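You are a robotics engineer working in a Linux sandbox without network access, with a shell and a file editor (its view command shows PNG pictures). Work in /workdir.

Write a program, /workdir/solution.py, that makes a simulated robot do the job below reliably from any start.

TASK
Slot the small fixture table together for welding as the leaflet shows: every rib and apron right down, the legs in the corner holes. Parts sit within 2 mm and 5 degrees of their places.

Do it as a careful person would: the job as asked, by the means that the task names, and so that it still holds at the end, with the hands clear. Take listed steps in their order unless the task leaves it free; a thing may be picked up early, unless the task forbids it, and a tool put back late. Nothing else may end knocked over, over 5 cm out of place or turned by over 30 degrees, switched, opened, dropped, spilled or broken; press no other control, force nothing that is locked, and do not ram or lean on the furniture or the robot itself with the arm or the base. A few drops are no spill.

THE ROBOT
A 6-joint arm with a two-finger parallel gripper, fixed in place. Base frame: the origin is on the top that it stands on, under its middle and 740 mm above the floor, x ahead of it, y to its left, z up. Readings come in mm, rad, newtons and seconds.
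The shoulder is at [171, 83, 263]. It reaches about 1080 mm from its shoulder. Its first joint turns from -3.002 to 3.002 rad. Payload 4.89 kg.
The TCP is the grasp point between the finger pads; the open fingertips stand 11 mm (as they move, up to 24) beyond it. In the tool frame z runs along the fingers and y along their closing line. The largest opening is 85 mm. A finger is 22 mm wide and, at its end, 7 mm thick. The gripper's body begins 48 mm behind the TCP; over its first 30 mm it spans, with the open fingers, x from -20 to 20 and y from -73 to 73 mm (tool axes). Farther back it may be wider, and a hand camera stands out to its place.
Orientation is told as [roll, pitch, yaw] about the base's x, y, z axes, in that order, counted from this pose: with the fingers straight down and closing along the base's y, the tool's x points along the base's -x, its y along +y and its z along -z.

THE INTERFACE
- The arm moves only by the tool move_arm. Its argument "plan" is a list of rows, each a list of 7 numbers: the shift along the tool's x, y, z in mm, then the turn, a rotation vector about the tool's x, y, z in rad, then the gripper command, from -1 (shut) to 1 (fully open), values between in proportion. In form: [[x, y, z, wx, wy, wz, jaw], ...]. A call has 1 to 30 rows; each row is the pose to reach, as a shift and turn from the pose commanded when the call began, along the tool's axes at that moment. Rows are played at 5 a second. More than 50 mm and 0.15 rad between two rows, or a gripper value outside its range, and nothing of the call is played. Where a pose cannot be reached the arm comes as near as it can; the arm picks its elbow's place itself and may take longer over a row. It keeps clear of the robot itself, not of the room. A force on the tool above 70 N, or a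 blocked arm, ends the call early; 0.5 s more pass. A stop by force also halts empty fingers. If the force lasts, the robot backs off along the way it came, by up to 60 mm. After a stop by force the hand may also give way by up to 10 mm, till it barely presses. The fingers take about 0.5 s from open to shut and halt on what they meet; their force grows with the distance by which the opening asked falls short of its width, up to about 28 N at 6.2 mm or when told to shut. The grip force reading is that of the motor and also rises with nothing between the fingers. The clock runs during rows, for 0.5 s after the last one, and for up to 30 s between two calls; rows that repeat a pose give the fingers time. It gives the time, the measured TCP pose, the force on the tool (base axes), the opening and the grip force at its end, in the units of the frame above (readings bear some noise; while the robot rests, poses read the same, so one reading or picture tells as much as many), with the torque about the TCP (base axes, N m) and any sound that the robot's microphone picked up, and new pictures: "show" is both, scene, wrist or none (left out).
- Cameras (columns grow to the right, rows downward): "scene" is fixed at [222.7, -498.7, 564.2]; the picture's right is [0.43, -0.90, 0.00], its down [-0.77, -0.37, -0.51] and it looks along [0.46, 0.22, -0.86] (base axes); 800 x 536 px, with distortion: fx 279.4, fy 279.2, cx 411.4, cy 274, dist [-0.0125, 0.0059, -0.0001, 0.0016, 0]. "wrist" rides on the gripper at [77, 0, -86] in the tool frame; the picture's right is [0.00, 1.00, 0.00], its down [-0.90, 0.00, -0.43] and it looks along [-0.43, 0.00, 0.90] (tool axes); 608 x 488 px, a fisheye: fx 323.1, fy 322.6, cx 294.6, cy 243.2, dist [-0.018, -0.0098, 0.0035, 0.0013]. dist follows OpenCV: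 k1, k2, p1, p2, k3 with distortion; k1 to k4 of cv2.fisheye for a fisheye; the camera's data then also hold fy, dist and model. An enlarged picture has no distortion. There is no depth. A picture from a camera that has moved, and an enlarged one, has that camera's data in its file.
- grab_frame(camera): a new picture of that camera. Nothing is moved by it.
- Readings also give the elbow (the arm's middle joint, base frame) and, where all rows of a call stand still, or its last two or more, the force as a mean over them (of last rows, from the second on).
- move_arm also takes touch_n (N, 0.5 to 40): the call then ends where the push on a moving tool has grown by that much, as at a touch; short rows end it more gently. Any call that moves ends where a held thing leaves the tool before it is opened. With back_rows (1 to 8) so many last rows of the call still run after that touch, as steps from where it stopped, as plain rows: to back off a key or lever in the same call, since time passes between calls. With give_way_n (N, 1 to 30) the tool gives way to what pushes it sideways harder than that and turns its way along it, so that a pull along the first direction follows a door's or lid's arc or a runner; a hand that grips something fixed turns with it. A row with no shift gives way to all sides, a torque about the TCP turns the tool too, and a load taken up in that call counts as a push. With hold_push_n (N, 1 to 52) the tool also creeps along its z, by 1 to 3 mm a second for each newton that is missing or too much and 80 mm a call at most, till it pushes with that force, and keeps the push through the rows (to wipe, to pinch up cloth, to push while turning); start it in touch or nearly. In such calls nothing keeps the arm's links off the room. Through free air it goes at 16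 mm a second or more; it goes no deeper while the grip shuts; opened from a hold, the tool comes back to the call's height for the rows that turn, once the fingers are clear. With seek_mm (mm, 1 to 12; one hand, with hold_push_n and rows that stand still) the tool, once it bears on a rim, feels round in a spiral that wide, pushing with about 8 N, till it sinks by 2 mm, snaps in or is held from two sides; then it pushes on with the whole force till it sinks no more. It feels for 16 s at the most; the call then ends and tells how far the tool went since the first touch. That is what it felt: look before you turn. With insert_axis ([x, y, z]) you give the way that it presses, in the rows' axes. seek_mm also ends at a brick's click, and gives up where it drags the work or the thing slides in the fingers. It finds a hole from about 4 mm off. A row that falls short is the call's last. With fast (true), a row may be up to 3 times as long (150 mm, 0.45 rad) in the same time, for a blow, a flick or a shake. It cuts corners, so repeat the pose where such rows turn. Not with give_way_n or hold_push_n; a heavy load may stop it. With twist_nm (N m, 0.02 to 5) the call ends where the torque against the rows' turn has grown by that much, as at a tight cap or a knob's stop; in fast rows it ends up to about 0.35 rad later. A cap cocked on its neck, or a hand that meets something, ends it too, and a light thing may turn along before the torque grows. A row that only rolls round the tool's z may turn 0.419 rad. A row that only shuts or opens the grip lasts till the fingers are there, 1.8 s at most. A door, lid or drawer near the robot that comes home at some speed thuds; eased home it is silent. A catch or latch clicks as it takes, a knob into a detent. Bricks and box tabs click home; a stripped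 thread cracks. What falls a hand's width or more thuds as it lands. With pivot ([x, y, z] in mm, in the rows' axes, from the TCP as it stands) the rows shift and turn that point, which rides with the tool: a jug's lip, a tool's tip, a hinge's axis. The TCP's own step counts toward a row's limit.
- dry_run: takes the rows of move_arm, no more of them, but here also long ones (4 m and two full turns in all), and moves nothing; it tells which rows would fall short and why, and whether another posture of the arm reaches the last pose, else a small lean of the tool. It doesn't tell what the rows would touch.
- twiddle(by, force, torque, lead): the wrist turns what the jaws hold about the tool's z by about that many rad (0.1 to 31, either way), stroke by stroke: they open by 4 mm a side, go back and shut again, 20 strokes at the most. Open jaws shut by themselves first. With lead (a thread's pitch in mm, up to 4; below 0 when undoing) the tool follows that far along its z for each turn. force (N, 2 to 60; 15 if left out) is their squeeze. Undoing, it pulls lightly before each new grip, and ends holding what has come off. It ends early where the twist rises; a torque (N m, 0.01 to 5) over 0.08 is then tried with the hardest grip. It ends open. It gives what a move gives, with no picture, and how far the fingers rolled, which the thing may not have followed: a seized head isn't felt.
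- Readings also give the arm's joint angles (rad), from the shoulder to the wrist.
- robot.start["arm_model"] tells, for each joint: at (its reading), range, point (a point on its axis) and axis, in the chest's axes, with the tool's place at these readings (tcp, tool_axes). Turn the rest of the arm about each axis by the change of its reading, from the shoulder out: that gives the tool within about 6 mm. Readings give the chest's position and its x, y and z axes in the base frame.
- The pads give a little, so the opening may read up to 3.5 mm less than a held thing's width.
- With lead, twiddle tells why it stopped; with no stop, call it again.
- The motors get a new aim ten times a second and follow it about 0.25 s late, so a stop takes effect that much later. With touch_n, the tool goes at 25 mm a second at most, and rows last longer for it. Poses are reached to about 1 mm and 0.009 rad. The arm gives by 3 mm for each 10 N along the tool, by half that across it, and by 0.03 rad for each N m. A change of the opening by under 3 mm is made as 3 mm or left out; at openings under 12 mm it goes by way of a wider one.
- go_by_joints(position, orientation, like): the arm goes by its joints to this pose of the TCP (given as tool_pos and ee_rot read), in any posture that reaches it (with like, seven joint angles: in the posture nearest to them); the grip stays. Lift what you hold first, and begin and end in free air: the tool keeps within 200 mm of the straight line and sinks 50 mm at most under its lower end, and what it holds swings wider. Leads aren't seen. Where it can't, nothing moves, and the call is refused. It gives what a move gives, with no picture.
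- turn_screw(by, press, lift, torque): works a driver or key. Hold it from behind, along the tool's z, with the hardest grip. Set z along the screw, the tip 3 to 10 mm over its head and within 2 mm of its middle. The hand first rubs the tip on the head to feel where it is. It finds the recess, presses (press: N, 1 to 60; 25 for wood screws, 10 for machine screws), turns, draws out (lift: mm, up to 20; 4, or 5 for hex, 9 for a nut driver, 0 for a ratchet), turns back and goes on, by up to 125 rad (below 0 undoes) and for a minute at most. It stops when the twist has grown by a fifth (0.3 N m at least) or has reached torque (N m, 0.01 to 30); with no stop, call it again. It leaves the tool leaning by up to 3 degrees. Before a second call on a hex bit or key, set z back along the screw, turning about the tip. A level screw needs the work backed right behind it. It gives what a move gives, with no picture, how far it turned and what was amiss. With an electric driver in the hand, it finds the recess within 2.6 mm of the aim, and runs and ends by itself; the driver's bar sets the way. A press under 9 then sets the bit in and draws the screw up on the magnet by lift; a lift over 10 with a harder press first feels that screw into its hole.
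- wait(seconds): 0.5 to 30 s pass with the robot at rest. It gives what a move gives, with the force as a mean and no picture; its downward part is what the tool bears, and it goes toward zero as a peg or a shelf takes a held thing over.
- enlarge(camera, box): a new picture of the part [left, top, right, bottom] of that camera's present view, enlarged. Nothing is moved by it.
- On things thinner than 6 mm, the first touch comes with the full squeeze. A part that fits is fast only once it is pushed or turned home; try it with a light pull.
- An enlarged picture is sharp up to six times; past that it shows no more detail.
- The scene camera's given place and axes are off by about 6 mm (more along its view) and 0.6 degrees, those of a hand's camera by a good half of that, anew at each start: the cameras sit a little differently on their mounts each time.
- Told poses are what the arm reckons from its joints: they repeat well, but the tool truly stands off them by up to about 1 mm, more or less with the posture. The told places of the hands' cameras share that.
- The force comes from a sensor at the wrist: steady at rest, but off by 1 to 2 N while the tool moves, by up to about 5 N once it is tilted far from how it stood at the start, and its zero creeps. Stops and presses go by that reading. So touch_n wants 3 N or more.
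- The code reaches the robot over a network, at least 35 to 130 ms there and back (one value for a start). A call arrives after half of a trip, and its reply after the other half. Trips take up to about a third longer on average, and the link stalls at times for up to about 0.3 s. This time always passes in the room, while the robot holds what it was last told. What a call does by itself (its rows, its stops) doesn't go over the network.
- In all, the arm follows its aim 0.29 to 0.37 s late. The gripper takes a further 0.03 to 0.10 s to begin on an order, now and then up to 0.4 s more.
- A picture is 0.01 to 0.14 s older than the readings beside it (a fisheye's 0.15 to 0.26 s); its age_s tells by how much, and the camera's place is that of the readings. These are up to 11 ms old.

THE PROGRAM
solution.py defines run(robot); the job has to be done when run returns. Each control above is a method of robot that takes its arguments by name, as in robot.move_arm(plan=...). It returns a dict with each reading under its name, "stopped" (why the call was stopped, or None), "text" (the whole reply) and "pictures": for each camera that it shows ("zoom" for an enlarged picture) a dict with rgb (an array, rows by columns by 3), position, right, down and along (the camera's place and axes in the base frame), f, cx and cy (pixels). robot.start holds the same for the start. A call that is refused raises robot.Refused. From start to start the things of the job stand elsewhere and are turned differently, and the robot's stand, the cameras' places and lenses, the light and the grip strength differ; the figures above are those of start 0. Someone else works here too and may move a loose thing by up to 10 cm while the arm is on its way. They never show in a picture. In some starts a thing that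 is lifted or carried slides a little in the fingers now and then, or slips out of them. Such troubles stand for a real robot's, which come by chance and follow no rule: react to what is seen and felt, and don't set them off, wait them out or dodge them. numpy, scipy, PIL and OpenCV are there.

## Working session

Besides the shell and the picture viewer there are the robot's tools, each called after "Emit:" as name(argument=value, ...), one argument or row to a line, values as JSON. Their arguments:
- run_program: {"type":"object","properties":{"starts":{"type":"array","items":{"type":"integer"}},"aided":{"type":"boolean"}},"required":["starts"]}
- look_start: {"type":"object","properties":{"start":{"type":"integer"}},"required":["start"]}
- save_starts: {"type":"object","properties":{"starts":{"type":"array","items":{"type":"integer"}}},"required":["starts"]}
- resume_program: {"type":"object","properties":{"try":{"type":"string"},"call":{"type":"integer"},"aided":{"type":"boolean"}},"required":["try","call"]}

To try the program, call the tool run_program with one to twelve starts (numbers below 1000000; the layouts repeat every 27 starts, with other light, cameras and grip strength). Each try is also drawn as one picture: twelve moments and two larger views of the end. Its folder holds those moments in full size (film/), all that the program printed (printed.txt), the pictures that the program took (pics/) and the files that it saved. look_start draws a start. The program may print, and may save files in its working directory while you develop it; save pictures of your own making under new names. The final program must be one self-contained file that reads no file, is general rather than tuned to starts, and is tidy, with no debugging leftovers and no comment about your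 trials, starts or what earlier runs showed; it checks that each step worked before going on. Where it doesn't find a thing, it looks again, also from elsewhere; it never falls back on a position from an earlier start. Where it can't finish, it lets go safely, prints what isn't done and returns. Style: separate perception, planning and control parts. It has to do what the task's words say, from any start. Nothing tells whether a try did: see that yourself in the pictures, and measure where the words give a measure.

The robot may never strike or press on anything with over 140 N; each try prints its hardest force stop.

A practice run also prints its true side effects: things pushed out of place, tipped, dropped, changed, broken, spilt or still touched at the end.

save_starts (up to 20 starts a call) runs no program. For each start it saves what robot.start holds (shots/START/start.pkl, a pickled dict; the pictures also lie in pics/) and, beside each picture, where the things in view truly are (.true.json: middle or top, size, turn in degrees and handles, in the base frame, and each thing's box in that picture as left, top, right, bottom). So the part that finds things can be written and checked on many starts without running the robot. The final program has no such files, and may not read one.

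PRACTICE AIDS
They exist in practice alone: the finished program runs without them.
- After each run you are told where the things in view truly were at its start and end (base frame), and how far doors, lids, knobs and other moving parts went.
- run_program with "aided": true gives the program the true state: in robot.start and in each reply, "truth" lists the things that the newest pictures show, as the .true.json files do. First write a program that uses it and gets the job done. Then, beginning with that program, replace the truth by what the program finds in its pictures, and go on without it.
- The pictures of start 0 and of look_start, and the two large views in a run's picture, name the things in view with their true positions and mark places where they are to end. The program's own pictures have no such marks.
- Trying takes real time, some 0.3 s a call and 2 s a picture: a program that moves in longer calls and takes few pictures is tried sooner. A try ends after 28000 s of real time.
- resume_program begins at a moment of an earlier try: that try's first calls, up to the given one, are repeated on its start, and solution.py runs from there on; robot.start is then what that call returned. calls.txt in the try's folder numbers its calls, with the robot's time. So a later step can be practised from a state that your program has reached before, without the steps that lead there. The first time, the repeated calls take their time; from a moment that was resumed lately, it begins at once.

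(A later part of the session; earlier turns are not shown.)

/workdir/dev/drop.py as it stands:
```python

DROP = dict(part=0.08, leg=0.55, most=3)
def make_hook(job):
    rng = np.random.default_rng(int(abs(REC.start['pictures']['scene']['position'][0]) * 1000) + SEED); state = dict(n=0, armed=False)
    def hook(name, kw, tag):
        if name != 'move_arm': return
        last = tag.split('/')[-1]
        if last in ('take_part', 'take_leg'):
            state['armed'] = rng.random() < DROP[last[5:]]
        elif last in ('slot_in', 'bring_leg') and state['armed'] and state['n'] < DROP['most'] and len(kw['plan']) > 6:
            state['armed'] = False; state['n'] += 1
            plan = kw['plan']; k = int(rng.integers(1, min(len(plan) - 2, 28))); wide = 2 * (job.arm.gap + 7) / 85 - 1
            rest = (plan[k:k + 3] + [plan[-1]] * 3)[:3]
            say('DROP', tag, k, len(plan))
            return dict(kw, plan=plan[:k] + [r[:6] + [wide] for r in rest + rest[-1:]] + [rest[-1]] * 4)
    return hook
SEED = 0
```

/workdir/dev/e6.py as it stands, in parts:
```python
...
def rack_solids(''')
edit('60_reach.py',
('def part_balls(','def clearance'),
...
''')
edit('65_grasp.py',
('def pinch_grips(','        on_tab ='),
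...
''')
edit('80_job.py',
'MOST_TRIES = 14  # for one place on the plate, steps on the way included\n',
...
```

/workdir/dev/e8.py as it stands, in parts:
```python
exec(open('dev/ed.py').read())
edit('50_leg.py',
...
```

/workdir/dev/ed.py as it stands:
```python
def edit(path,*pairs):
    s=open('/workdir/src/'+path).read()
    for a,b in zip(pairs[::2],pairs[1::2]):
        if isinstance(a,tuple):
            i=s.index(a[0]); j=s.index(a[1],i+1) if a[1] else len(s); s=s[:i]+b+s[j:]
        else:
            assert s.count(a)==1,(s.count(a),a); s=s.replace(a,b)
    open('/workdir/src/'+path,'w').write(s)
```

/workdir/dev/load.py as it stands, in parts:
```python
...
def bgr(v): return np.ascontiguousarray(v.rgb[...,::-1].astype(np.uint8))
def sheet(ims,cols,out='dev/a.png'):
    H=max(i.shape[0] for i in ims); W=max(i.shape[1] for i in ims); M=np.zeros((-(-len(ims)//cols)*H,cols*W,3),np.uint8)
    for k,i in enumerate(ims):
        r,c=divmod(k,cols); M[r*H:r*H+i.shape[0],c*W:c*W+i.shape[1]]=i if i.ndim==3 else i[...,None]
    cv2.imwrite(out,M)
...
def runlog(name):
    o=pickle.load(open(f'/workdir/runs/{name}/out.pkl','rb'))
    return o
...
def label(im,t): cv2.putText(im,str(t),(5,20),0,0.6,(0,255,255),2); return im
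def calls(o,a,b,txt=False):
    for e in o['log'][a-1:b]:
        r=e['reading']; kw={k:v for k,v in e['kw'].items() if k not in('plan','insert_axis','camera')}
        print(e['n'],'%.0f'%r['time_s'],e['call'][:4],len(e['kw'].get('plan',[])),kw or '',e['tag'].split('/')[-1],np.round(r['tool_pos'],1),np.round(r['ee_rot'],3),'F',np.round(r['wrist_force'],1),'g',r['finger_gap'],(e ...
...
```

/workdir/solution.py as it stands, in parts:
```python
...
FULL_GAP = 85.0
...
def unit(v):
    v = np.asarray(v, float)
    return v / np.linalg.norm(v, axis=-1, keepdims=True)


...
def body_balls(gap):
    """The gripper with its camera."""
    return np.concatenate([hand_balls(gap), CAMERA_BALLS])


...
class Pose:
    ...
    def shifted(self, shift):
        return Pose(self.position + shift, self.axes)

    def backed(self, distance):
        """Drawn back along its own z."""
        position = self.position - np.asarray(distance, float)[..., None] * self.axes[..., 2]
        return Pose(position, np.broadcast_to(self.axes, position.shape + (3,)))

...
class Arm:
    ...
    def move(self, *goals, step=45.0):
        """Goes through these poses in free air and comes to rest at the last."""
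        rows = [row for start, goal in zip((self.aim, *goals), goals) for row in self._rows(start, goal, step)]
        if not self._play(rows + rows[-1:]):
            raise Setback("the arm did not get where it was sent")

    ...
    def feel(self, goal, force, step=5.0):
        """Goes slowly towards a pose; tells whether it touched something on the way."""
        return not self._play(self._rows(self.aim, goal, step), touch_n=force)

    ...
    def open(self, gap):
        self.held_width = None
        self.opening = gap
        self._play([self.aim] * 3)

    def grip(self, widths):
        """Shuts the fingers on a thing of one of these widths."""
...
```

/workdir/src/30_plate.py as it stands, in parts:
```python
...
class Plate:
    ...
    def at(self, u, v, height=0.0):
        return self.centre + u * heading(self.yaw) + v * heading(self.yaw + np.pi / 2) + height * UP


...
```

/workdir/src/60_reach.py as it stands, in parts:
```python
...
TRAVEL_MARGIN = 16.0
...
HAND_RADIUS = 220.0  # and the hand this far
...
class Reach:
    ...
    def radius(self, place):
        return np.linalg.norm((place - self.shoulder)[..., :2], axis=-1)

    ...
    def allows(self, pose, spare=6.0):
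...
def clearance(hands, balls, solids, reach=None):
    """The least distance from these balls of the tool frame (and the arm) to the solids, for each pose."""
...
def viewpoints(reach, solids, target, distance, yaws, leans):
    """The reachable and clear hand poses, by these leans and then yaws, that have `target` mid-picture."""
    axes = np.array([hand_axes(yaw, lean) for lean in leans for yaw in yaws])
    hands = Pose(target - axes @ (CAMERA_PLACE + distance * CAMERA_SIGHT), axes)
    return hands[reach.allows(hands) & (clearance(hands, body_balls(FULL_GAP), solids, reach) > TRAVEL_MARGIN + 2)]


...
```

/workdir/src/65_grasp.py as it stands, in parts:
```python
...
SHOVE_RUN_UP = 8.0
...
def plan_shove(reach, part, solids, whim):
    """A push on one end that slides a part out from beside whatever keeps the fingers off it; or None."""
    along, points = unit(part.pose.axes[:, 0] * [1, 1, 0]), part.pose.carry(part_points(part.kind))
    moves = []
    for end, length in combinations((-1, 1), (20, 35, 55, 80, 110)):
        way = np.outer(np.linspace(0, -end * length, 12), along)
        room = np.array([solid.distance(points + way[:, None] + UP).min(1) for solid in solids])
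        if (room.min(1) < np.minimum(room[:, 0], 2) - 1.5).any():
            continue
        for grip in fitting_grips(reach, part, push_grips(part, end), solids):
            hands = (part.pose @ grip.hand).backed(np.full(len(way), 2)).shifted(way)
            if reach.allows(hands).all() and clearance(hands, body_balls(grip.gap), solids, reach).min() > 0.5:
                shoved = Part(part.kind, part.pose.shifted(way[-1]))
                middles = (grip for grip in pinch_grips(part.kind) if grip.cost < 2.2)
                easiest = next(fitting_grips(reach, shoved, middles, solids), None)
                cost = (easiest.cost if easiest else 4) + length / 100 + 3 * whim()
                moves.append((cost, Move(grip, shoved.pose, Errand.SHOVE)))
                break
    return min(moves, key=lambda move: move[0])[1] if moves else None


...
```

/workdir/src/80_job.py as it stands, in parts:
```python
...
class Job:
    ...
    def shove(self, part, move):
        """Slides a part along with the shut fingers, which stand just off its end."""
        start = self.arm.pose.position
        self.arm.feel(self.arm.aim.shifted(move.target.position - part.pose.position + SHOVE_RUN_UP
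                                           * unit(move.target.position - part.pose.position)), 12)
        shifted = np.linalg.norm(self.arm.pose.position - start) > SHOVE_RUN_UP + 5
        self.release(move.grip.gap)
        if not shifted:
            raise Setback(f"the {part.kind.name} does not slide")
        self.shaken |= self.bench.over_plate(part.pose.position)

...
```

```bash
cd /workdir; cat > dev/e9.py <<'E'
exec(open('dev/ed.py').read())
edit('60_reach.py',
"    return hands[reach.allows(hands) & (clearance(hands, body_balls(FULL_GAP), solids, reach) > TRAVEL_MARGIN + 2)]\n",
'''    clear = clearance(hands, body_balls(FULL_GAP), solids, reach) > TRAVEL_MARGIN + 2
    return hands[clear & reach.allows(hands) & (reach.radius(hands.position) > HAND_RADIUS + 25)]
''')
edit('65_grasp.py',
"(part.pose @ grip.hand).backed(np.full(len(way), 2)).shifted(way)",
"(part.pose @ grip.hand).backed(np.full(len(way), 2)).shifted(way * (1 + SHOVE_RUN_UP / length))")
edit('80_job.py',
("        start = self.arm.pose.position\n", "        shifted = np"),
'''        start, shift = self.arm.pose.position, move.target.position - part.pose.position
        self.arm.feel(self.arm.aim.shifted(shift + SHOVE_RUN_UP * unit(shift)), 12)
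''')
E
python dev/e9.py; sed -i 's/len(plan) - 2, 28)/len(plan) - 2, 22)/' dev/drop.py; cat src/*.py dev/main.py dev/drop.py > solution.py; python -c "import ast;ast.parse(open('solution.py').read())"; python -m pyflakes solution.py 2>&1 | head
```

```text
python3.13: No module named pyflakes
```

Emit:
run_program(
  starts=[100,103,106,107,108,109,110,111],
  aided=true,
)

```text
start 100: the program ran to its end; ended at 1160 s after 495 calls; force stops 0; side effects: none; picture: runs/019_start100/film.png
truly, at the start (base frame, mm): long rib middle [304.0, -860.0, 27.0], turned 90.0 degrees; long apron middle [268.0, -860.0, 27.0], turned 90.0 degrees; long apron middle [232.0, -860.0, 27.0], turned 90.0 degrees; long rib middle [196.0, -860.0, 27.0], turned 90.0 degrees; cross rib middle [280.0, -332.0, 27.0], turned -180.0 degrees; end apron middle [280.0, -296.0, 27.0], turned -180.0 degrees; cross rib middle [280.0, -260.0, 27.0], turned -180.0 degrees; cross rib middle [280.0, -224.0, 27.0], turned -180.0 degrees; end apron middle [280.0, -188.0, 27.0], turned -180.0 degrees; table leg middle [480.0, -830.0, 41.0], turned 171.0 degrees; table leg middle [464.0, -770.0, 41.0], turned 97.0 degrees; table leg middle [390.0, -835.0, 46.0], turned 90.0 degrees; table leg middle [433.0, -702.0, 41.0], turned 96.0 degrees; fixture table leaflet middle [-43.0, -572.0, 133.0], turned 74.0 degrees
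truly, at the end (base frame, mm): long rib middle [305.0, -550.0, 23.0], turned 90.0 degrees; long apron middle [355.0, -550.0, 23.0], turned 90.0 degrees; long apron middle [205.0, -550.0, 23.0], turned 90.0 degrees; long rib middle [255.0, -550.0, 23.0], turned 90.0 degrees; cross rib middle [280.0, -500.0, 23.0], turned -180.0 degrees; end apron middle [280.0, -450.0, 23.0], turned 180.0 degrees; cross rib middle [280.0, -600.0, 23.0], turned -180.0 degrees; cross rib middle [280.0, -550.0, 23.0], turned 0.0 degrees; end apron middle [280.0, -650.0, 23.0], turned 0.0 degrees; table leg middle [230.0, -625.0, 41.0], turned 158.0 degrees; table leg middle [330.0, -475.0, 41.0], turned 107.0 degrees; table leg middle [230.0, -475.0, 41.0], turned 95.0 degrees; table leg middle [330.0, -625.0, 41.0], turned 96.0 degrees; fixture table leaflet middle [-43.0, -572.0, 133.0], turned 74.0 degrees
Setback: the held thing slipped in or out of the fingers.
Setback: the held thing slipped in or out of the fingers.
Setback: the held thing slipped in or out of the fingers.
Setback: the held thing slipped in or out of the fingers.
The table is slotted together.

start 103: the program ran to its end; ended at 1506 s after 617 calls; force stops 0; side effects: none; picture: runs/019_start103/film.png
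truly, at the start (base frame, mm): long rib middle [304.0, -810.0, 27.0], turned 90.0 degrees; long apron middle [268.0, -810.0, 27.0], turned 90.0 degrees; long apron middle [232.0, -810.0, 27.0], turned 90.0 degrees; long rib middle [196.0, -810.0, 27.0], turned 90.0 degrees; cross rib middle [280.0, -282.0, 27.0], turned -180.0 degrees; end apron middle [280.0, -246.0, 27.0], turned -180.0 degrees; cross rib middle [280.0, -210.0, 27.0], turned -180.0 degrees; cross rib middle [280.0, -174.0, 27.0], turned -180.0 degrees; end apron middle [280.0, -138.0, 27.0], turned -180.0 degrees; table leg middle [477.0, -897.0, 41.0], turned 178.0 degrees; table leg middle [390.0, -835.0, 46.0], turned 90.0 degrees; table leg middle [448.0, -851.0, 41.0], turned 148.0 degrees; table leg middle [402.0, -637.0, 41.0], turned 11.0 degrees; fixture table leaflet middle [-24.0, -607.0, 133.0], turned 87.0 degrees
truly, at the end (base frame, mm): long rib middle [305.0, -500.0, 23.0], turned 90.0 degrees; long apron middle [355.0, -500.0, 23.0], turned 90.0 degrees; long apron middle [205.0, -500.0, 23.0], turned 90.0 degrees; long rib middle [255.0, -500.0, 23.0], turned 90.0 degrees; cross rib middle [280.0, -450.0, 23.0], turned -180.0 degrees; end apron middle [280.0, -400.0, 23.0], turned -180.0 degrees; cross rib middle [280.0, -550.0, 23.0], turned 0.0 degrees; cross rib middle [280.0, -500.0, 23.0], turned -180.0 degrees; end apron middle [280.0, -600.0, 23.0], turned 0.0 degrees; table leg middle [330.0, -575.0, 41.0], turned 178.0 degrees; table leg middle [230.0, -425.0, 41.0], turned 88.0 degrees; table leg middle [330.0, -425.0, 41.0], turned -80.0 degrees; table leg middle [230.0, -575.0, 41.0], turned -110.0 degrees; fixture table leaflet middle [-24.0, -607.0, 133.0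], turned 87.0 degrees
Setback: the held thing slipped in or out of the fingers.
Setback: the held thing slipped in or out of the fingers.
Setback: the held thing slipped in or out of the fingers.
Setback: the held thing slipped in or out of the fingers.
Setback: the held thing slipped in or out of the fingers.
The table is slotted together.

start 106: the program ran to its end; ended at 1053 s after 414 calls; force stops 0; side effects: none; picture: runs/019_start106/film.png
truly, at the start (base frame, mm): long rib middle [354.0, -810.0, 27.0], turned 90.0 degrees; long apron middle [318.0, -810.0, 27.0], turned 90.0 degrees; long apron middle [282.0, -810.0, 27.0], turned 90.0 degrees; long rib middle [246.0, -810.0, 27.0], turned 90.0 degrees; cross rib middle [330.0, -282.0, 27.0], turned 180.0 degrees; end apron middle [330.0, -246.0, 27.0], turned 180.0 degrees; cross rib middle [330.0, -210.0, 27.0], turned 180.0 degrees; cross rib middle [330.0, -174.0, 27.0], turned 180.0 degrees; end apron middle [330.0, -138.0, 27.0], turned 180.0 degrees; table leg middle [491.0, -906.0, 41.0], turned -104.0 degrees; table leg middle [490.0, -822.0, 41.0], turned 19.0 degrees; table leg middle [440.0, -785.0, 46.0], turned 90.0 degrees; table leg middle [498.0, -731.0, 41.0], turned 87.0 degrees; fixture table leaflet middle [11.0, -440.0, 133.0], turned 99.0 degrees
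truly, at the end (base frame, mm): long rib middle [355.0, -500.0, 23.0], turned 90.0 degrees; long apron middle [405.0, -500.0, 23.0], turned 90.0 degrees; long apron middle [255.0, -500.0, 23.0], turned 90.0 degrees; long rib middle [305.0, -500.0, 23.0], turned 90.0 degrees; cross rib middle [330.0, -450.0, 23.0], turned -180.0 degrees; end apron middle [330.0, -400.0, 23.0], turned -180.0 degrees; cross rib middle [330.0, -550.0, 23.0], turned -180.0 degrees; cross rib middle [330.0, -500.0, 23.0], turned 0.0 degrees; end apron middle [330.0, -600.0, 23.0], turned 0.0 degrees; table leg middle [280.0, -425.0, 41.0], turned -112.0 degrees; table leg middle [280.0, -575.0, 41.0], turned 3.0 degrees; table leg middle [380.0, -575.0, 41.0], turned 84.0 degrees; table leg middle [380.0, -425.0, 41.0], turned 87.0 degrees; fixture table leaflet middle [11.0, -440.0, 133.0], turned 99.0 degrees
Setback: the held thing slipped in or out of the fingers.
Setback: the held thing slipped in or out of the fingers.
Setback: the held thing slipped in or out of the fingers.
The table is slotted together.

start 107: the program ran to its end; ended at 1411 s after 599 calls; force stops 0; side effects: none; picture: runs/019_start107/film.png
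truly, at the start (base frame, mm): long rib middle [304.0, -860.0, 27.0], turned 90.0 degrees; long apron middle [268.0, -860.0, 27.0], turned 90.0 degrees; long apron middle [232.0, -860.0, 27.0], turned 90.0 degrees; long rib middle [196.0, -860.0, 27.0], turned 90.0 degrees; cross rib middle [280.0, -332.0, 27.0], turned -180.0 degrees; end apron middle [280.0, -296.0, 27.0], turned -180.0 degrees; cross rib middle [280.0, -260.0, 27.0], turned -180.0 degrees; cross rib middle [280.0, -224.0, 27.0], turned -180.0 degrees; end apron middle [280.0, -188.0, 27.0], turned -180.0 degrees; table leg middle [422.0, -942.0, 41.0], turned 29.0 degrees; table leg middle [451.0, -861.0, 41.0], turned 158.0 degrees; table leg middle [455.0, -812.0, 41.0], turned -152.0 degrees; table leg middle [350.0, -695.0, 41.0], turned 106.0 degrees; fixture table leaflet middle [-18.0, -589.0, 133.0], turned 92.0 degrees
truly, at the end (base frame, mm): long rib middle [305.0, -550.0, 23.0], turned 90.0 degrees; long apron middle [355.0, -550.0, 23.0], turned 90.0 degrees; long apron middle [205.0, -550.0, 23.0], turned 90.0 degrees; long rib middle [255.0, -550.0, 23.0], turned 90.0 degrees; cross rib middle [280.0, -500.0, 23.0], turned 180.0 degrees; end apron middle [280.0, -450.0, 23.0], turned -180.0 degrees; cross rib middle [280.0, -600.0, 23.0], turned -180.0 degrees; cross rib middle [280.0, -550.0, 23.0], turned 0.0 degrees; end apron middle [280.0, -650.0, 23.0], turned 0.0 degrees; table leg middle [330.0, -475.0, 41.0], turned -87.0 degrees; table leg middle [230.0, -475.0, 41.0], turned -68.0 degrees; table leg middle [330.0, -625.0, 41.0], turned -137.0 degrees; table leg middle [230.0, -625.0, 41.0], turned 61.0 degrees; fixture table leaflet middle [-19.0, -589.0, 133.0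], turned 92.0 degrees
Setback: the held thing slipped in or out of the fingers.
Setback: the held thing slipped in or out of the fingers.
Setback: the held thing slipped in or out of the fingers.
The table is slotted together.

start 108: the program ran to its end; ended at 1318 s after 515 calls; force stops 0; side effects: none; picture: runs/019_start108/film.png
truly, at the start (base frame, mm): long rib middle [354.0, -710.0, 27.0], turned 90.0 degrees; long apron middle [318.0, -710.0, 27.0], turned 90.0 degrees; long apron middle [282.0, -710.0, 27.0], turned 90.0 degrees; long rib middle [246.0, -710.0, 27.0], turned 90.0 degrees; cross rib middle [330.0, -182.0, 27.0], turned -180.0 degrees; end apron middle [330.0, -146.0, 27.0], turned -180.0 degrees; cross rib middle [330.0, -110.0, 27.0], turned -180.0 degrees; cross rib middle [330.0, -74.0, 27.0], turned -180.0 degrees; end apron middle [330.0, -38.0, 27.0], turned -180.0 degrees; table leg middle [494.0, -833.0, 41.0], turned 165.0 degrees; table leg middle [440.0, -735.0, 46.0], turned 90.0 degrees; table leg middle [392.0, -692.0, 41.0], turned 143.0 degrees; table leg middle [508.0, -610.0, 41.0], turned -175.0 degrees
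truly, at the end (base frame, mm): long rib middle [355.0, -400.0, 23.0], turned 90.0 degrees; long apron middle [405.0, -400.0, 23.0], turned 90.0 degrees; long apron middle [255.0, -400.0, 23.0], turned 90.0 degrees; long rib middle [305.0, -400.0, 23.0], turned 90.0 degrees; cross rib middle [330.0, -350.0, 23.0], turned -180.0 degrees; end apron middle [330.0, -300.0, 23.0], turned 0.0 degrees; cross rib middle [330.0, -400.0, 23.0], turned 0.0 degrees; cross rib middle [330.0, -450.0, 23.0], turned 0.0 degrees; end apron middle [330.0, -500.0, 23.0], turned 180.0 degrees; table leg middle [280.0, -475.0, 41.0], turned 154.0 degrees; table leg middle [380.0, -475.0, 41.0], turned 98.0 degrees; table leg middle [280.0, -325.0, 41.0], turned -89.0 degrees; table leg middle [380.0, -325.0, 41.0], turned -168.0 degrees; fixture table leaflet middle [34.0, -418.0, 133.0], turned 74.0 degrees
Setback: the held thing slipped in or out of the fingers.
Setback: the held thing slipped in or out of the fingers.
Setback: the held thing slipped in or out of the fingers.
The table is slotted together.

start 109: the program ran to its end; ended at 2186 s after 885 calls; force stops 0; side effects: none; picture: runs/019_start109/film.png
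truly, at the start (base frame, mm): long rib middle [353.0, -710.0, 27.0], turned 90.0 degrees; long apron middle [318.0, -710.0, 27.0], turned 90.0 degrees; long apron middle [282.0, -710.0, 27.0], turned 90.0 degrees; long rib middle [246.0, -710.0, 27.0], turned 90.0 degrees; cross rib middle [330.0, -182.0, 27.0], turned -180.0 degrees; end apron middle [330.0, -146.0, 27.0], turned -180.0 degrees; cross rib middle [330.0, -110.0, 27.0], turned -180.0 degrees; cross rib middle [330.0, -74.0, 27.0], turned -180.0 degrees; end apron middle [330.0, -38.0, 27.0], turned -180.0 degrees; table leg middle [502.0, -835.0, 41.0], turned -42.0 degrees; table leg middle [440.0, -735.0, 46.0], turned 90.0 degrees; table leg middle [381.0, -639.0, 36.0], turned -41.0 degrees; table leg middle [495.0, -424.0, 41.0], turned 142.0 degrees; fixture table leaflet middle [27.0, -444.0, 133.0], turned 79.0 degrees
truly, at the end (base frame, mm): long rib middle [355.0, -400.0, 23.0], turned 90.0 degrees; long apron middle [405.0, -400.0, 23.0], turned 90.0 degrees; long apron middle [255.0, -400.0, 23.0], turned 90.0 degrees; long rib middle [305.0, -400.0, 23.0], turned 90.0 degrees; cross rib middle [330.0, -350.0, 23.0], turned -180.0 degrees; end apron middle [330.0, -300.0, 23.0], turned 0.0 degrees; cross rib middle [330.0, -450.0, 23.0], turned 0.0 degrees; cross rib middle [330.0, -400.0, 23.0], turned 0.0 degrees; end apron middle [330.0, -500.0, 23.0], turned -180.0 degrees; table leg middle [361.0, -748.0, 15.0], turned -110.0 degrees; table leg middle [380.0, -475.0, 41.0], turned 98.0 degrees; table leg middle [380.0, -325.0, 41.0], turned -152.0 degrees; table leg middle [280.0, -475.0, 41.0], turned 119.0 degrees
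Setback: the held thing slipped in or out of the fingers.
Setback: the held thing slipped in or out of the fingers.
Setback: the held thing slipped in or out of the fingers.
Setback: the held thing slipped in or out of the fingers.
Setback: the held thing slipped in or out of the fingers.
Setback: a finger met something on the way to a grasp.
Setback: the held thing slipped in or out of the fingers.
Setback: a leg is no longer where it was.
Setback: the held thing slipped in or out of the fingers.
Setback: the held thing slipped in or out of the fingers.
Setback: a finger met something on the way to a grasp.
Not done: leg at (75, 50).

start 110: the program ran to its end; ended at 1066 s after 455 calls; force stops 0; side effects: none; picture: runs/019_start110/film.png
truly, at the start (base frame, mm): long rib middle [354.0, -710.0, 27.0], turned 90.0 degrees; long apron middle [318.0, -710.0, 27.0], turned 90.0 degrees; long apron middle [282.0, -710.0, 27.0], turned 90.0 degrees; long rib middle [246.0, -710.0, 27.0], turned 90.0 degrees; cross rib middle [330.0, -182.0, 27.0], turned 180.0 degrees; end apron middle [330.0, -146.0, 27.0], turned 180.0 degrees; cross rib middle [330.0, -110.0, 27.0], turned 180.0 degrees; cross rib middle [330.0, -74.0, 27.0], turned 180.0 degrees; end apron middle [330.0, -38.0, 27.0], turned 180.0 degrees; table leg middle [484.0, -861.0, 41.0], turned -60.0 degrees; table leg middle [440.0, -735.0, 46.0], turned 90.0 degrees; table leg middle [509.0, -766.0, 41.0], turned -168.0 degrees; table leg middle [464.0, -574.0, 41.0], turned -48.0 degrees; fixture table leaflet middle [55.0, -451.0, 133.0], turned 102.0 degrees
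truly, at the end (base frame, mm): long rib middle [355.0, -400.0, 23.0], turned 90.0 degrees; long apron middle [405.0, -400.0, 23.0], turned 90.0 degrees; long apron middle [255.0, -400.0, 23.0], turned 90.0 degrees; long rib middle [305.0, -400.0, 23.0], turned 90.0 degrees; cross rib middle [330.0, -350.0, 23.0], turned -180.0 degrees; end apron middle [330.0, -300.0, 23.0], turned -180.0 degrees; cross rib middle [330.0, -450.0, 23.0], turned 0.0 degrees; cross rib middle [330.0, -400.0, 23.0], turned 0.0 degrees; end apron middle [330.0, -500.0, 23.0], turned -180.0 degrees; table leg middle [380.0, -475.0, 41.0], turned -53.0 degrees; table leg middle [380.0, -325.0, 41.0], turned 67.0 degrees; table leg middle [280.0, -325.0, 41.0], turned -175.0 degrees; table leg middle [280.0, -475.0, 41.0], turned -63.0 degrees; fixture table leaflet middle [55.0, -451.0, 133.0], turned 102.0 degrees
Setback: the held thing slipped in or out of the fingers.
Setback: the held thing slipped in or out of the fingers.
Setback: the held thing slipped in or out of the fingers.
The table is slotted together.

start 111: the program ran to its end; ended at 1926 s after 793 calls; force stops 0; side effects: none; picture: runs/019_start111/film.png
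truly, at the start (base frame, mm): long rib middle [354.0, -810.0, 27.0], turned 90.0 degrees; long apron middle [318.0, -810.0, 27.0], turned 90.0 degrees; long apron middle [282.0, -810.0, 27.0], turned 90.0 degrees; long rib middle [246.0, -810.0, 27.0], turned 90.0 degrees; cross rib middle [330.0, -282.0, 27.0], turned 180.0 degrees; end apron middle [330.0, -246.0, 27.0], turned 180.0 degrees; cross rib middle [330.0, -210.0, 27.0], turned 180.0 degrees; cross rib middle [330.0, -174.0, 27.0], turned 180.0 degrees; end apron middle [330.0, -138.0, 27.0], turned 180.0 degrees; table leg middle [403.0, -948.0, 41.0], turned 30.0 degrees; table leg middle [511.0, -891.0, 41.0], turned -167.0 degrees; table leg middle [506.0, -774.0, 41.0], turned -139.0 degrees; table leg middle [465.0, -647.0, 41.0], turned -124.0 degrees
truly, at the end (base frame, mm): long rib middle [355.0, -500.0, 23.0], turned 90.0 degrees; long apron middle [405.0, -500.0, 23.0], turned 90.0 degrees; long apron middle [255.0, -500.0, 23.0], turned 90.0 degrees; long rib middle [305.0, -500.0, 23.0], turned 90.0 degrees; cross rib middle [330.0, -450.0, 23.0], turned 180.0 degrees; end apron middle [330.0, -400.0, 23.0], turned -180.0 degrees; cross rib middle [330.0, -550.0, 23.0], turned -180.0 degrees; cross rib middle [330.0, -500.0, 23.0], turned 0.0 degrees; end apron middle [330.0, -600.0, 23.0], turned 0.0 degrees; table leg middle [280.0, -575.0, 41.0], turned 134.0 degrees; table leg middle [380.0, -575.0, 41.0], turned -175.0 degrees; table leg middle [380.0, -425.0, 41.0], turned -55.0 degrees; table leg middle [280.0, -425.0, 41.0], turned -140.0 degrees; fixture table leaflet middle [36.0, -536.0, 133.0], turned 80.0 degrees
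Setback: the held thing slipped in or out of the fingers.
Setback: the held thing slipped in or out of the fingers.
Setback: the held thing slipped in or out of the fingers.
Setback: something is in the way of a leg.
The table is slotted together.
```

```bash
cd /workdir; grep -E "DROP|SETBACK|STOP|plan_leg|plan_park|surest_leg" runs/019_start109/trace.txt | cut -c1-230 | awk 'NR>4' | head -70
```

```text
  51   129 surest_leg P[ 355.3 -640.    67.6] -> P[ 355.3 -640.    67.2] [-0.64  0.    0.77] [1.1s]
  51   129 plan_leg_move (Grip(P[ -8.1  -0.  -34. ] z[ 0.5   0.   -0.87]), P[ 355.3 -640.    67.2], P[ 482.2 -344.8   81.5]) [0.4s]
  51   129 plan_parking (Grip(P[ -8.1  -0.  -34. ] z[ 0.5   0.   -0.87]), P[ 355.3 -640.    67.2], P[ 482.2 -344.8   81.5]) [0.4s]
  56   145 DROP advance_part/move_part/park/put_down_leg/bring_leg 11 30
  57   150 SETBACK the held thing slipped in or out of the fingers [ 435.9 -470.6   66.1]
  72   185 surest_leg P[ 391.7 -601.2   12.5] -> P[ 392.1 -601.7   12.3] [-0.9  -0.44  0.  ] [1.1s]
  94   238 surest_leg P[ 494.5 -424.5   81.2] -> P[ 494.5 -424.5   81.6] [0. 0. 1.] [0.9s]
 117   289 surest_leg P[ 494.5 -424.5   81.6] -> P[ 494.7 -424.6   81.5] [0. 0. 1.] [0.9s]
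 140   339 surest_leg P[ 494.7 -424.6   81.5] -> P[ 494.6 -424.5   81.2] [0. 0. 1.] [0.9s]
 183   459 surest_leg P[ 494.6 -424.5   81.2] -> P[ 494.6 -424.6   81.3] [0. 0. 1.] [0.8s]
 226   570 surest_leg P[ 494.6 -424.6   81.3] -> P[ 494.6 -424.6   81.4] [0. 0. 1.] [0.8s]
 232   587 DROP advance_part/move_part/slot_in 18 29
 233   593 SETBACK the held thing slipped in or out of the fingers [ 334.5 -431.8  116.4]
 242   611 surest_leg P[ 494.6 -424.6   81.4] -> P[ 494.6 -424.7   81.7] [0. 0. 1.] [0.8s]
 328   812 surest_leg P[ 494.6 -424.7   81.7] -> P[ 494.6 -424.6   81.3] [0. 0. 1.] [1.0s]
 332   822 surest_leg P[ 440.4 -735.8   87. ] -> P[ 440.3 -735.8   87. ] [0. 0. 1.] [1.0s]
 332   822 plan_leg_move (Grip(P[-0.  -0.  -4.9] z[ 0.  0. -1.]), P[ 440.3 -735.8   87. ], P[ 380.1 -475.8   82. ]) [0.3s]
 356   876 surest_leg P[ 494.6 -424.6   81.3] -> P[ 494.7 -424.7   81.4] [0. 0. 1.] [1.0s]
 360   886 surest_leg P[ 502.5 -835.8   81.3] -> P[ 502.6 -835.8   81. ] [0. 0. 1.] [1.0s]
 360   886 plan_leg_move (Grip(P[-5.5 -0.  -3.6] z[ 0.26  0.   -0.97]), P[ 502.6 -835.8   81. ], P[ 280.1 -475.7   82. ]) [0.7s]
 366   902 DROP advance_leg/set_leg/bring_leg 8 20
 367   906 SETBACK the held thing slipped in or out of the fingers [ 362.4 -605.5  119.3]
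 382   943 surest_leg P[ 311.2 -750.2   12.5] -> None None [1.2s]
 386   954 surest_leg P[ 252.4 -481.3   63.1] -> None None [1.1s]
 390   963 surest_leg P[ 338.6 -509.1  129.2] -> None None [1.0s]
 394   971 surest_leg P[ 332.4 -457.6   12.5] -> None None [1.3s]
 398   980 surest_leg P[ 387.7 -407.9   36.4] -> None None [1.2s]
 402   989 surest_leg P[ 311.3 -512.7   82.2] -> None None [1.1s]
 406   998 surest_leg P[ 398.7 -723.2    0. ] -> None None [1.1s]
 427  1062 surest_leg P[ 396.8 -417.1   38.4] -> None None [1.3s]
 431  1070 surest_leg P[ 396.3 -362.1  122.9] -> None None [1.1s]
 435  1079 surest_leg P[ 275.3 -331.5   75.3] -> None None [1.1s]
 439  1087 surest_leg P[ 418.2 -419.9   12.5] -> None None [1.3s]
 443  1096 surest_leg P[ 418.  -470.    12.5] -> None None [1.2s]
 459  1135 surest_leg P[ 314.9 -757.3   12.5] -> P[ 313.6 -754.6   14.5] [-0.98 -0.17 -0.01] [1.2s]
 486  1188 surest_leg P[ 494.7 -424.7   81.4] -> P[ 494.7 -424.6   81. ] [0. 0. 1.] [0.9s]
 486  1188 plan_leg_move (Grip(P[-0.  -0.  -4.9] z[ 0.  0. -1.]), P[ 494.7 -424.6   81. ], P[ 280.1 -475.7   82. ]) [0.3s]
 512  1246 surest_leg P[ 392.1 -601.7   12.3] -> P[ 392.5 -601.4   12.1] [-0.9  -0.44 -0.01] [1.1s]
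 512  1246 plan_leg_move (Grip(P[-14.9  -0.   -1.1] z[ 0.71  0.   -0.71]), P[ 392.5 -601.4   12.1], P[ 380.2 -325.8   82. ]) [0.9s]
 536  1303 surest_leg P[ 313.6 -754.6   14.5] -> P[ 313.5 -754.6   14.8] [-0.99 -0.17 -0.  ] [1.1s]
 536  1303 plan_leg_move None [0.5s]
 540  1311 surest_leg P[ 313.5 -754.6   14.8] -> P[ 313.1 -754.4   15.1] [-0.99 -0.17 -0.  ] [1.1s]
 540  1311 plan_leg_move None [0.5s]
 540  1311 plan_leg_move None [0.5s]
 540  1311 plan_leg_move None [0.5s]
 540  1311 plan_leg_move None [0.5s]
 540  1311 plan_leg_move None [0.5s]
 540  1311 plan_leg_move None [0.5s]
 540  1311 plan_leg_move None [0.5s]
 540  1311 plan_leg_move None [0.5s]
 540  1311 plan_leg_move None [0.5s]
 540  1311 plan_leg_move None [0.5s]
 540  1311 plan_leg_move None [0.5s]
 540  1311 plan_leg_move None [0.5s]
 540  1311 plan_leg_move None [0.5s]
 540  1311 plan_leg_move None [0.5s]
 540  1311 plan_leg_move None [0.5s]
 540  1311 plan_leg_move None [0.5s]
 540  1311 plan_leg_move None [0.5s]
 540  1311 plan_leg_move None [0.5s]
 540  1311 plan_leg_move None [0.5s]
 540  1311 plan_leg_move None [0.5s]
 540  1311 plan_leg_move None [0.5s]
 540  1311 plan_leg_move None [0.5s]
 540  1311 plan_leg_move (Grip(P[-23.3  -0.  -54.2] z[0.97 0.   0.26]), P[ 317.  -766.    15.1], P[ 512.6 -403.9   12.5]) [0.5s]
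 540  1311 plan_parking (Grip(P[-23.3  -0.  -54.2] z[0.97 0.   0.26]), P[ 317.  -766.    15.1], P[ 512.6 -403.9   12.5]) [11.8s]
 547  1342 STOP advance_leg/park/take_leg stopped in row 3: the held thing left the tool; the commanded pose is now the measured one
 547  1342 SETBACK the held thing slipped in or out of the fingers [ 361.3 -736.3   57.5]
 560  1374 surest_leg P[ 312.1 -753.7   12.5] -> P[ 312.2 -753.2   15.3] [-0.97 -0.23  0.01] [1.1s]
 587  1425 surest_leg P[ 312.2 -753.2   15.3] -> P[ 312.6 -753.2   14.6] [-0.97 -0.23  0.  ] [1.1s]
```

```bash
cd /workdir; grep -E "DROP|SETBACK|STOP|plan_park|surest_leg" runs/019_start109/trace.txt | cut -c1-200 | awk '$1>=547' | head -40; cat > dev/t46.py <<'E'
__name__='x'; exec(open('dev/t36.py').read())
o=runlog('019_start109'); calls(o,541,548)
sheet([label(cv2.resize(bgr(at(o,n)),(440,440)),n) for n in (538,540,558,560)],4)
E
python dev/t46.py
```

```text
 547  1342 STOP advance_leg/park/take_leg stopped in row 3: the held thing left the tool; the commanded pose is now the measured one
 547  1342 SETBACK the held thing slipped in or out of the fingers [ 361.3 -736.3   57.5]
 560  1374 surest_leg P[ 312.1 -753.7   12.5] -> P[ 312.2 -753.2   15.3] [-0.97 -0.23  0.01] [1.1s]
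 587  1425 surest_leg P[ 312.2 -753.2   15.3] -> P[ 312.6 -753.2   14.6] [-0.97 -0.23  0.  ] [1.1s]
 591  1434 surest_leg P[ 312.6 -753.2   14.6] -> P[ 312.6 -753.    15.2] [-0.97 -0.23 -0.  ] [1.1s]
 591  1434 plan_parking (Grip(P[-23.3  -0.  -54.2] z[0.97 0.   0.26]), P[ 311.6 -740.8   15.2], P[ 512.6 -403.9   12.5]) [7.8s]
 596  1454 STOP advance_leg/park/take_leg stopped in row 3: the held thing left the tool; the commanded pose is now the measured one
 596  1454 SETBACK the held thing slipped in or out of the fingers [ 366.4 -735.2   56.6]
 609  1482 surest_leg P[ 310.5 -751.7   14.4] -> P[ 310.4 -750.6   15.5] [-1.  0.  0.] [1.0s]
 636  1535 surest_leg P[ 310.4 -750.6   15.5] -> P[ 310.6 -750.4   15.6] [-1.    0.    0.01] [1.1s]
 640  1544 surest_leg P[ 310.6 -750.4   15.6] -> P[ 310.8 -750.6   14.6] [-1.  0. -0.] [1.1s]
 640  1544 plan_parking (Grip(P[20.4 -0.  -4.5] z[-0.97  0.   -0.26]), P[ 317.9 -773.6   14.6], P[ 512.6 -403.9   12.5]) [24.6s]
 644  1586 SETBACK a finger met something on the way to a grasp [ 321.8 -774.7   39.5]
 656  1613 surest_leg P[ 310.8 -750.7   12.5] -> P[ 311.  -750.6   14.5] [-1.  0. -0.] [1.0s]
 684  1672 surest_leg P[ 311.  -750.6   14.5] -> P[ 310.3 -750.3   16.2] [-1.    0.    0.01] [1.0s]
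 688  1680 surest_leg P[ 310.3 -750.3   16.2] -> P[ 311.  -750.7   14.7] [-1.    0.   -0.01] [1.1s]
 688  1680 plan_parking (Grip(P[20.4 -0.  -4.5] z[-0.97  0.   -0.26]), P[ 318.1 -773.7   14.7], P[ 512.6 -403.9   12.5]) [22.0s]
 696  1726 STOP advance_leg/park/put_down_leg/bring_leg stopped in row 1: the held thing left the tool; the commanded pose is now the measured one
 696  1726 SETBACK the held thing slipped in or out of the fingers [ 324.1 -775.6   62. ]
 709  1754 surest_leg P[ 318.9 -752.9   12.5] -> P[ 318.4 -752.2   14.4] [-1.    0.01 -0.  ] [1.1s]
 737  1814 surest_leg P[ 318.4 -752.2   14.4] -> None None [1.1s]
 737  1814 SETBACK a leg is no longer where it was [ 339.5 -783.9  143.7]
 748  1840 surest_leg P[ 319.  -755.5   12.5] -> P[ 319.  -752.3   15.2] [-1.    0.   -0.01] [1.1s]
 776  1898 surest_leg P[ 319.  -752.3   15.2] -> P[ 318.3 -752.    14.9] [-1.  0.  0.] [1.0s]
 780  1906 surest_leg P[ 318.3 -752.    14.9] -> P[ 318.  -752.1   15.1] [-1.    0.01  0.  ] [1.1s]
 780  1906 plan_parking (Grip(P[ 20.9  -0.  -60.1] z[-0.87  0.    0.5 ]), P[ 319.7 -764.2   15.1], P[ 512.6 -403.9   12.5]) [11.8s]
 785  1931 STOP advance_leg/park/take_leg stopped in row 3: the held thing left the tool; the commanded pose is now the measured one
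 785  1931 SETBACK the held thing slipped in or out of the fingers [ 375.9 -744.    55.1]
 798  1961 surest_leg P[ 315.2 -755.3   12.5] -> P[ 315.8 -751.4   15.4] [-1.  0. -0.] [1.2s]
 826  2018 surest_leg P[ 315.8 -751.4   15.4] -> P[ 315.2 -751.5   15.7] [-1.    0.01  0.01] [1.0s]
 830  2026 surest_leg P[ 315.2 -751.5   15.7] -> P[ 315.1 -751.6   15.9] [-1.    0.    0.01] [1.0s]
 830  2026 plan_parking (Grip(P[ 23.3  -0.  -25.8] z[-0.97  0.   -0.26]), P[ 322.3 -728.7   15.9], P[ 512.6 -403.9   12.5]) [16.0s]
 835  2054 STOP advance_leg/park/take_leg stopped in row 3: the held thing left the tool; the commanded pose is now the measured one
 835  2054 SETBACK the held thing slipped in or out of the fingers [ 347.5 -738.2   57.9]
 848  2086 surest_leg P[ 321.1 -737.8   12.5] -> P[ 320.7 -737.8   15.1] [-0.95  0.3   0.  ] [1.0s]
 875  2137 surest_leg P[ 320.7 -737.8   15.1] -> P[ 320.5 -737.6   15.1] [-0.95  0.3   0.  ] [1.0s]
 879  2145 surest_leg P[ 320.5 -737.6   15.1] -> P[ 320.6 -737.7   15.1] [-0.95  0.3   0.  ] [1.0s]
 879  2145 plan_parking (Grip(P[-21.1  -0.  -16. ] z[ 1.  0. -0.]), P[ 334.3 -717.9   15.1], P[ 512.6 -403.9   12.5]) [18.2s]
 883  2180 SETBACK a finger met something on the way to a grasp [ 344.  -730.8   41. ]
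541 1332 move 30  take_leg [ 362.8 -723.5   85.9] [ 0.197 -0.283 -2.506] F [ 0.2 -0.2  2.1] g 46.7   
542 1334 move 7  take_leg [ 367.3 -720.8   81.7] [ 0.278 -0.255 -2.742] F [-0.2  0.1  1.7] g 46.7   
543 1335 move 2  reach_for [ 367.3 -720.8   81.7] [ 0.278 -0.255 -2.742] F [-0.2 -0.1  1.4] g 46.7   
544 1336 move 2  reach_for [ 367.4 -720.9   79.5] [ 0.265 -0.253 -2.738] F [0.1 0.1 1.7] g 46.7   
545 1340 move 14 {'touch_n': 5} reach_for [ 361.4 -736.2   37.6] [ 0.265 -0.253 -2.738] F [0.1 0.3 1.8] g 46.7   
546 1341 move 4  take_leg [ 361.3 -734.6   41.5] [ 0.26  -0.256 -2.756] F [-1.7  7.  11.3] g 25.6   
547 1342 move 3  take_leg [ 361.3 -736.3   57.5] [ 0.263 -0.253 -2.739] F [-0.1  0.3  1.3] g 0.0 stopped in row 3: the held thing left the tool; th  
548 1344 move 3  let_go [ 361.2 -736.1   57.4] [ 0.262 -0.255 -2.739] F [0.3 0.2 0.9] g 12.0   
```

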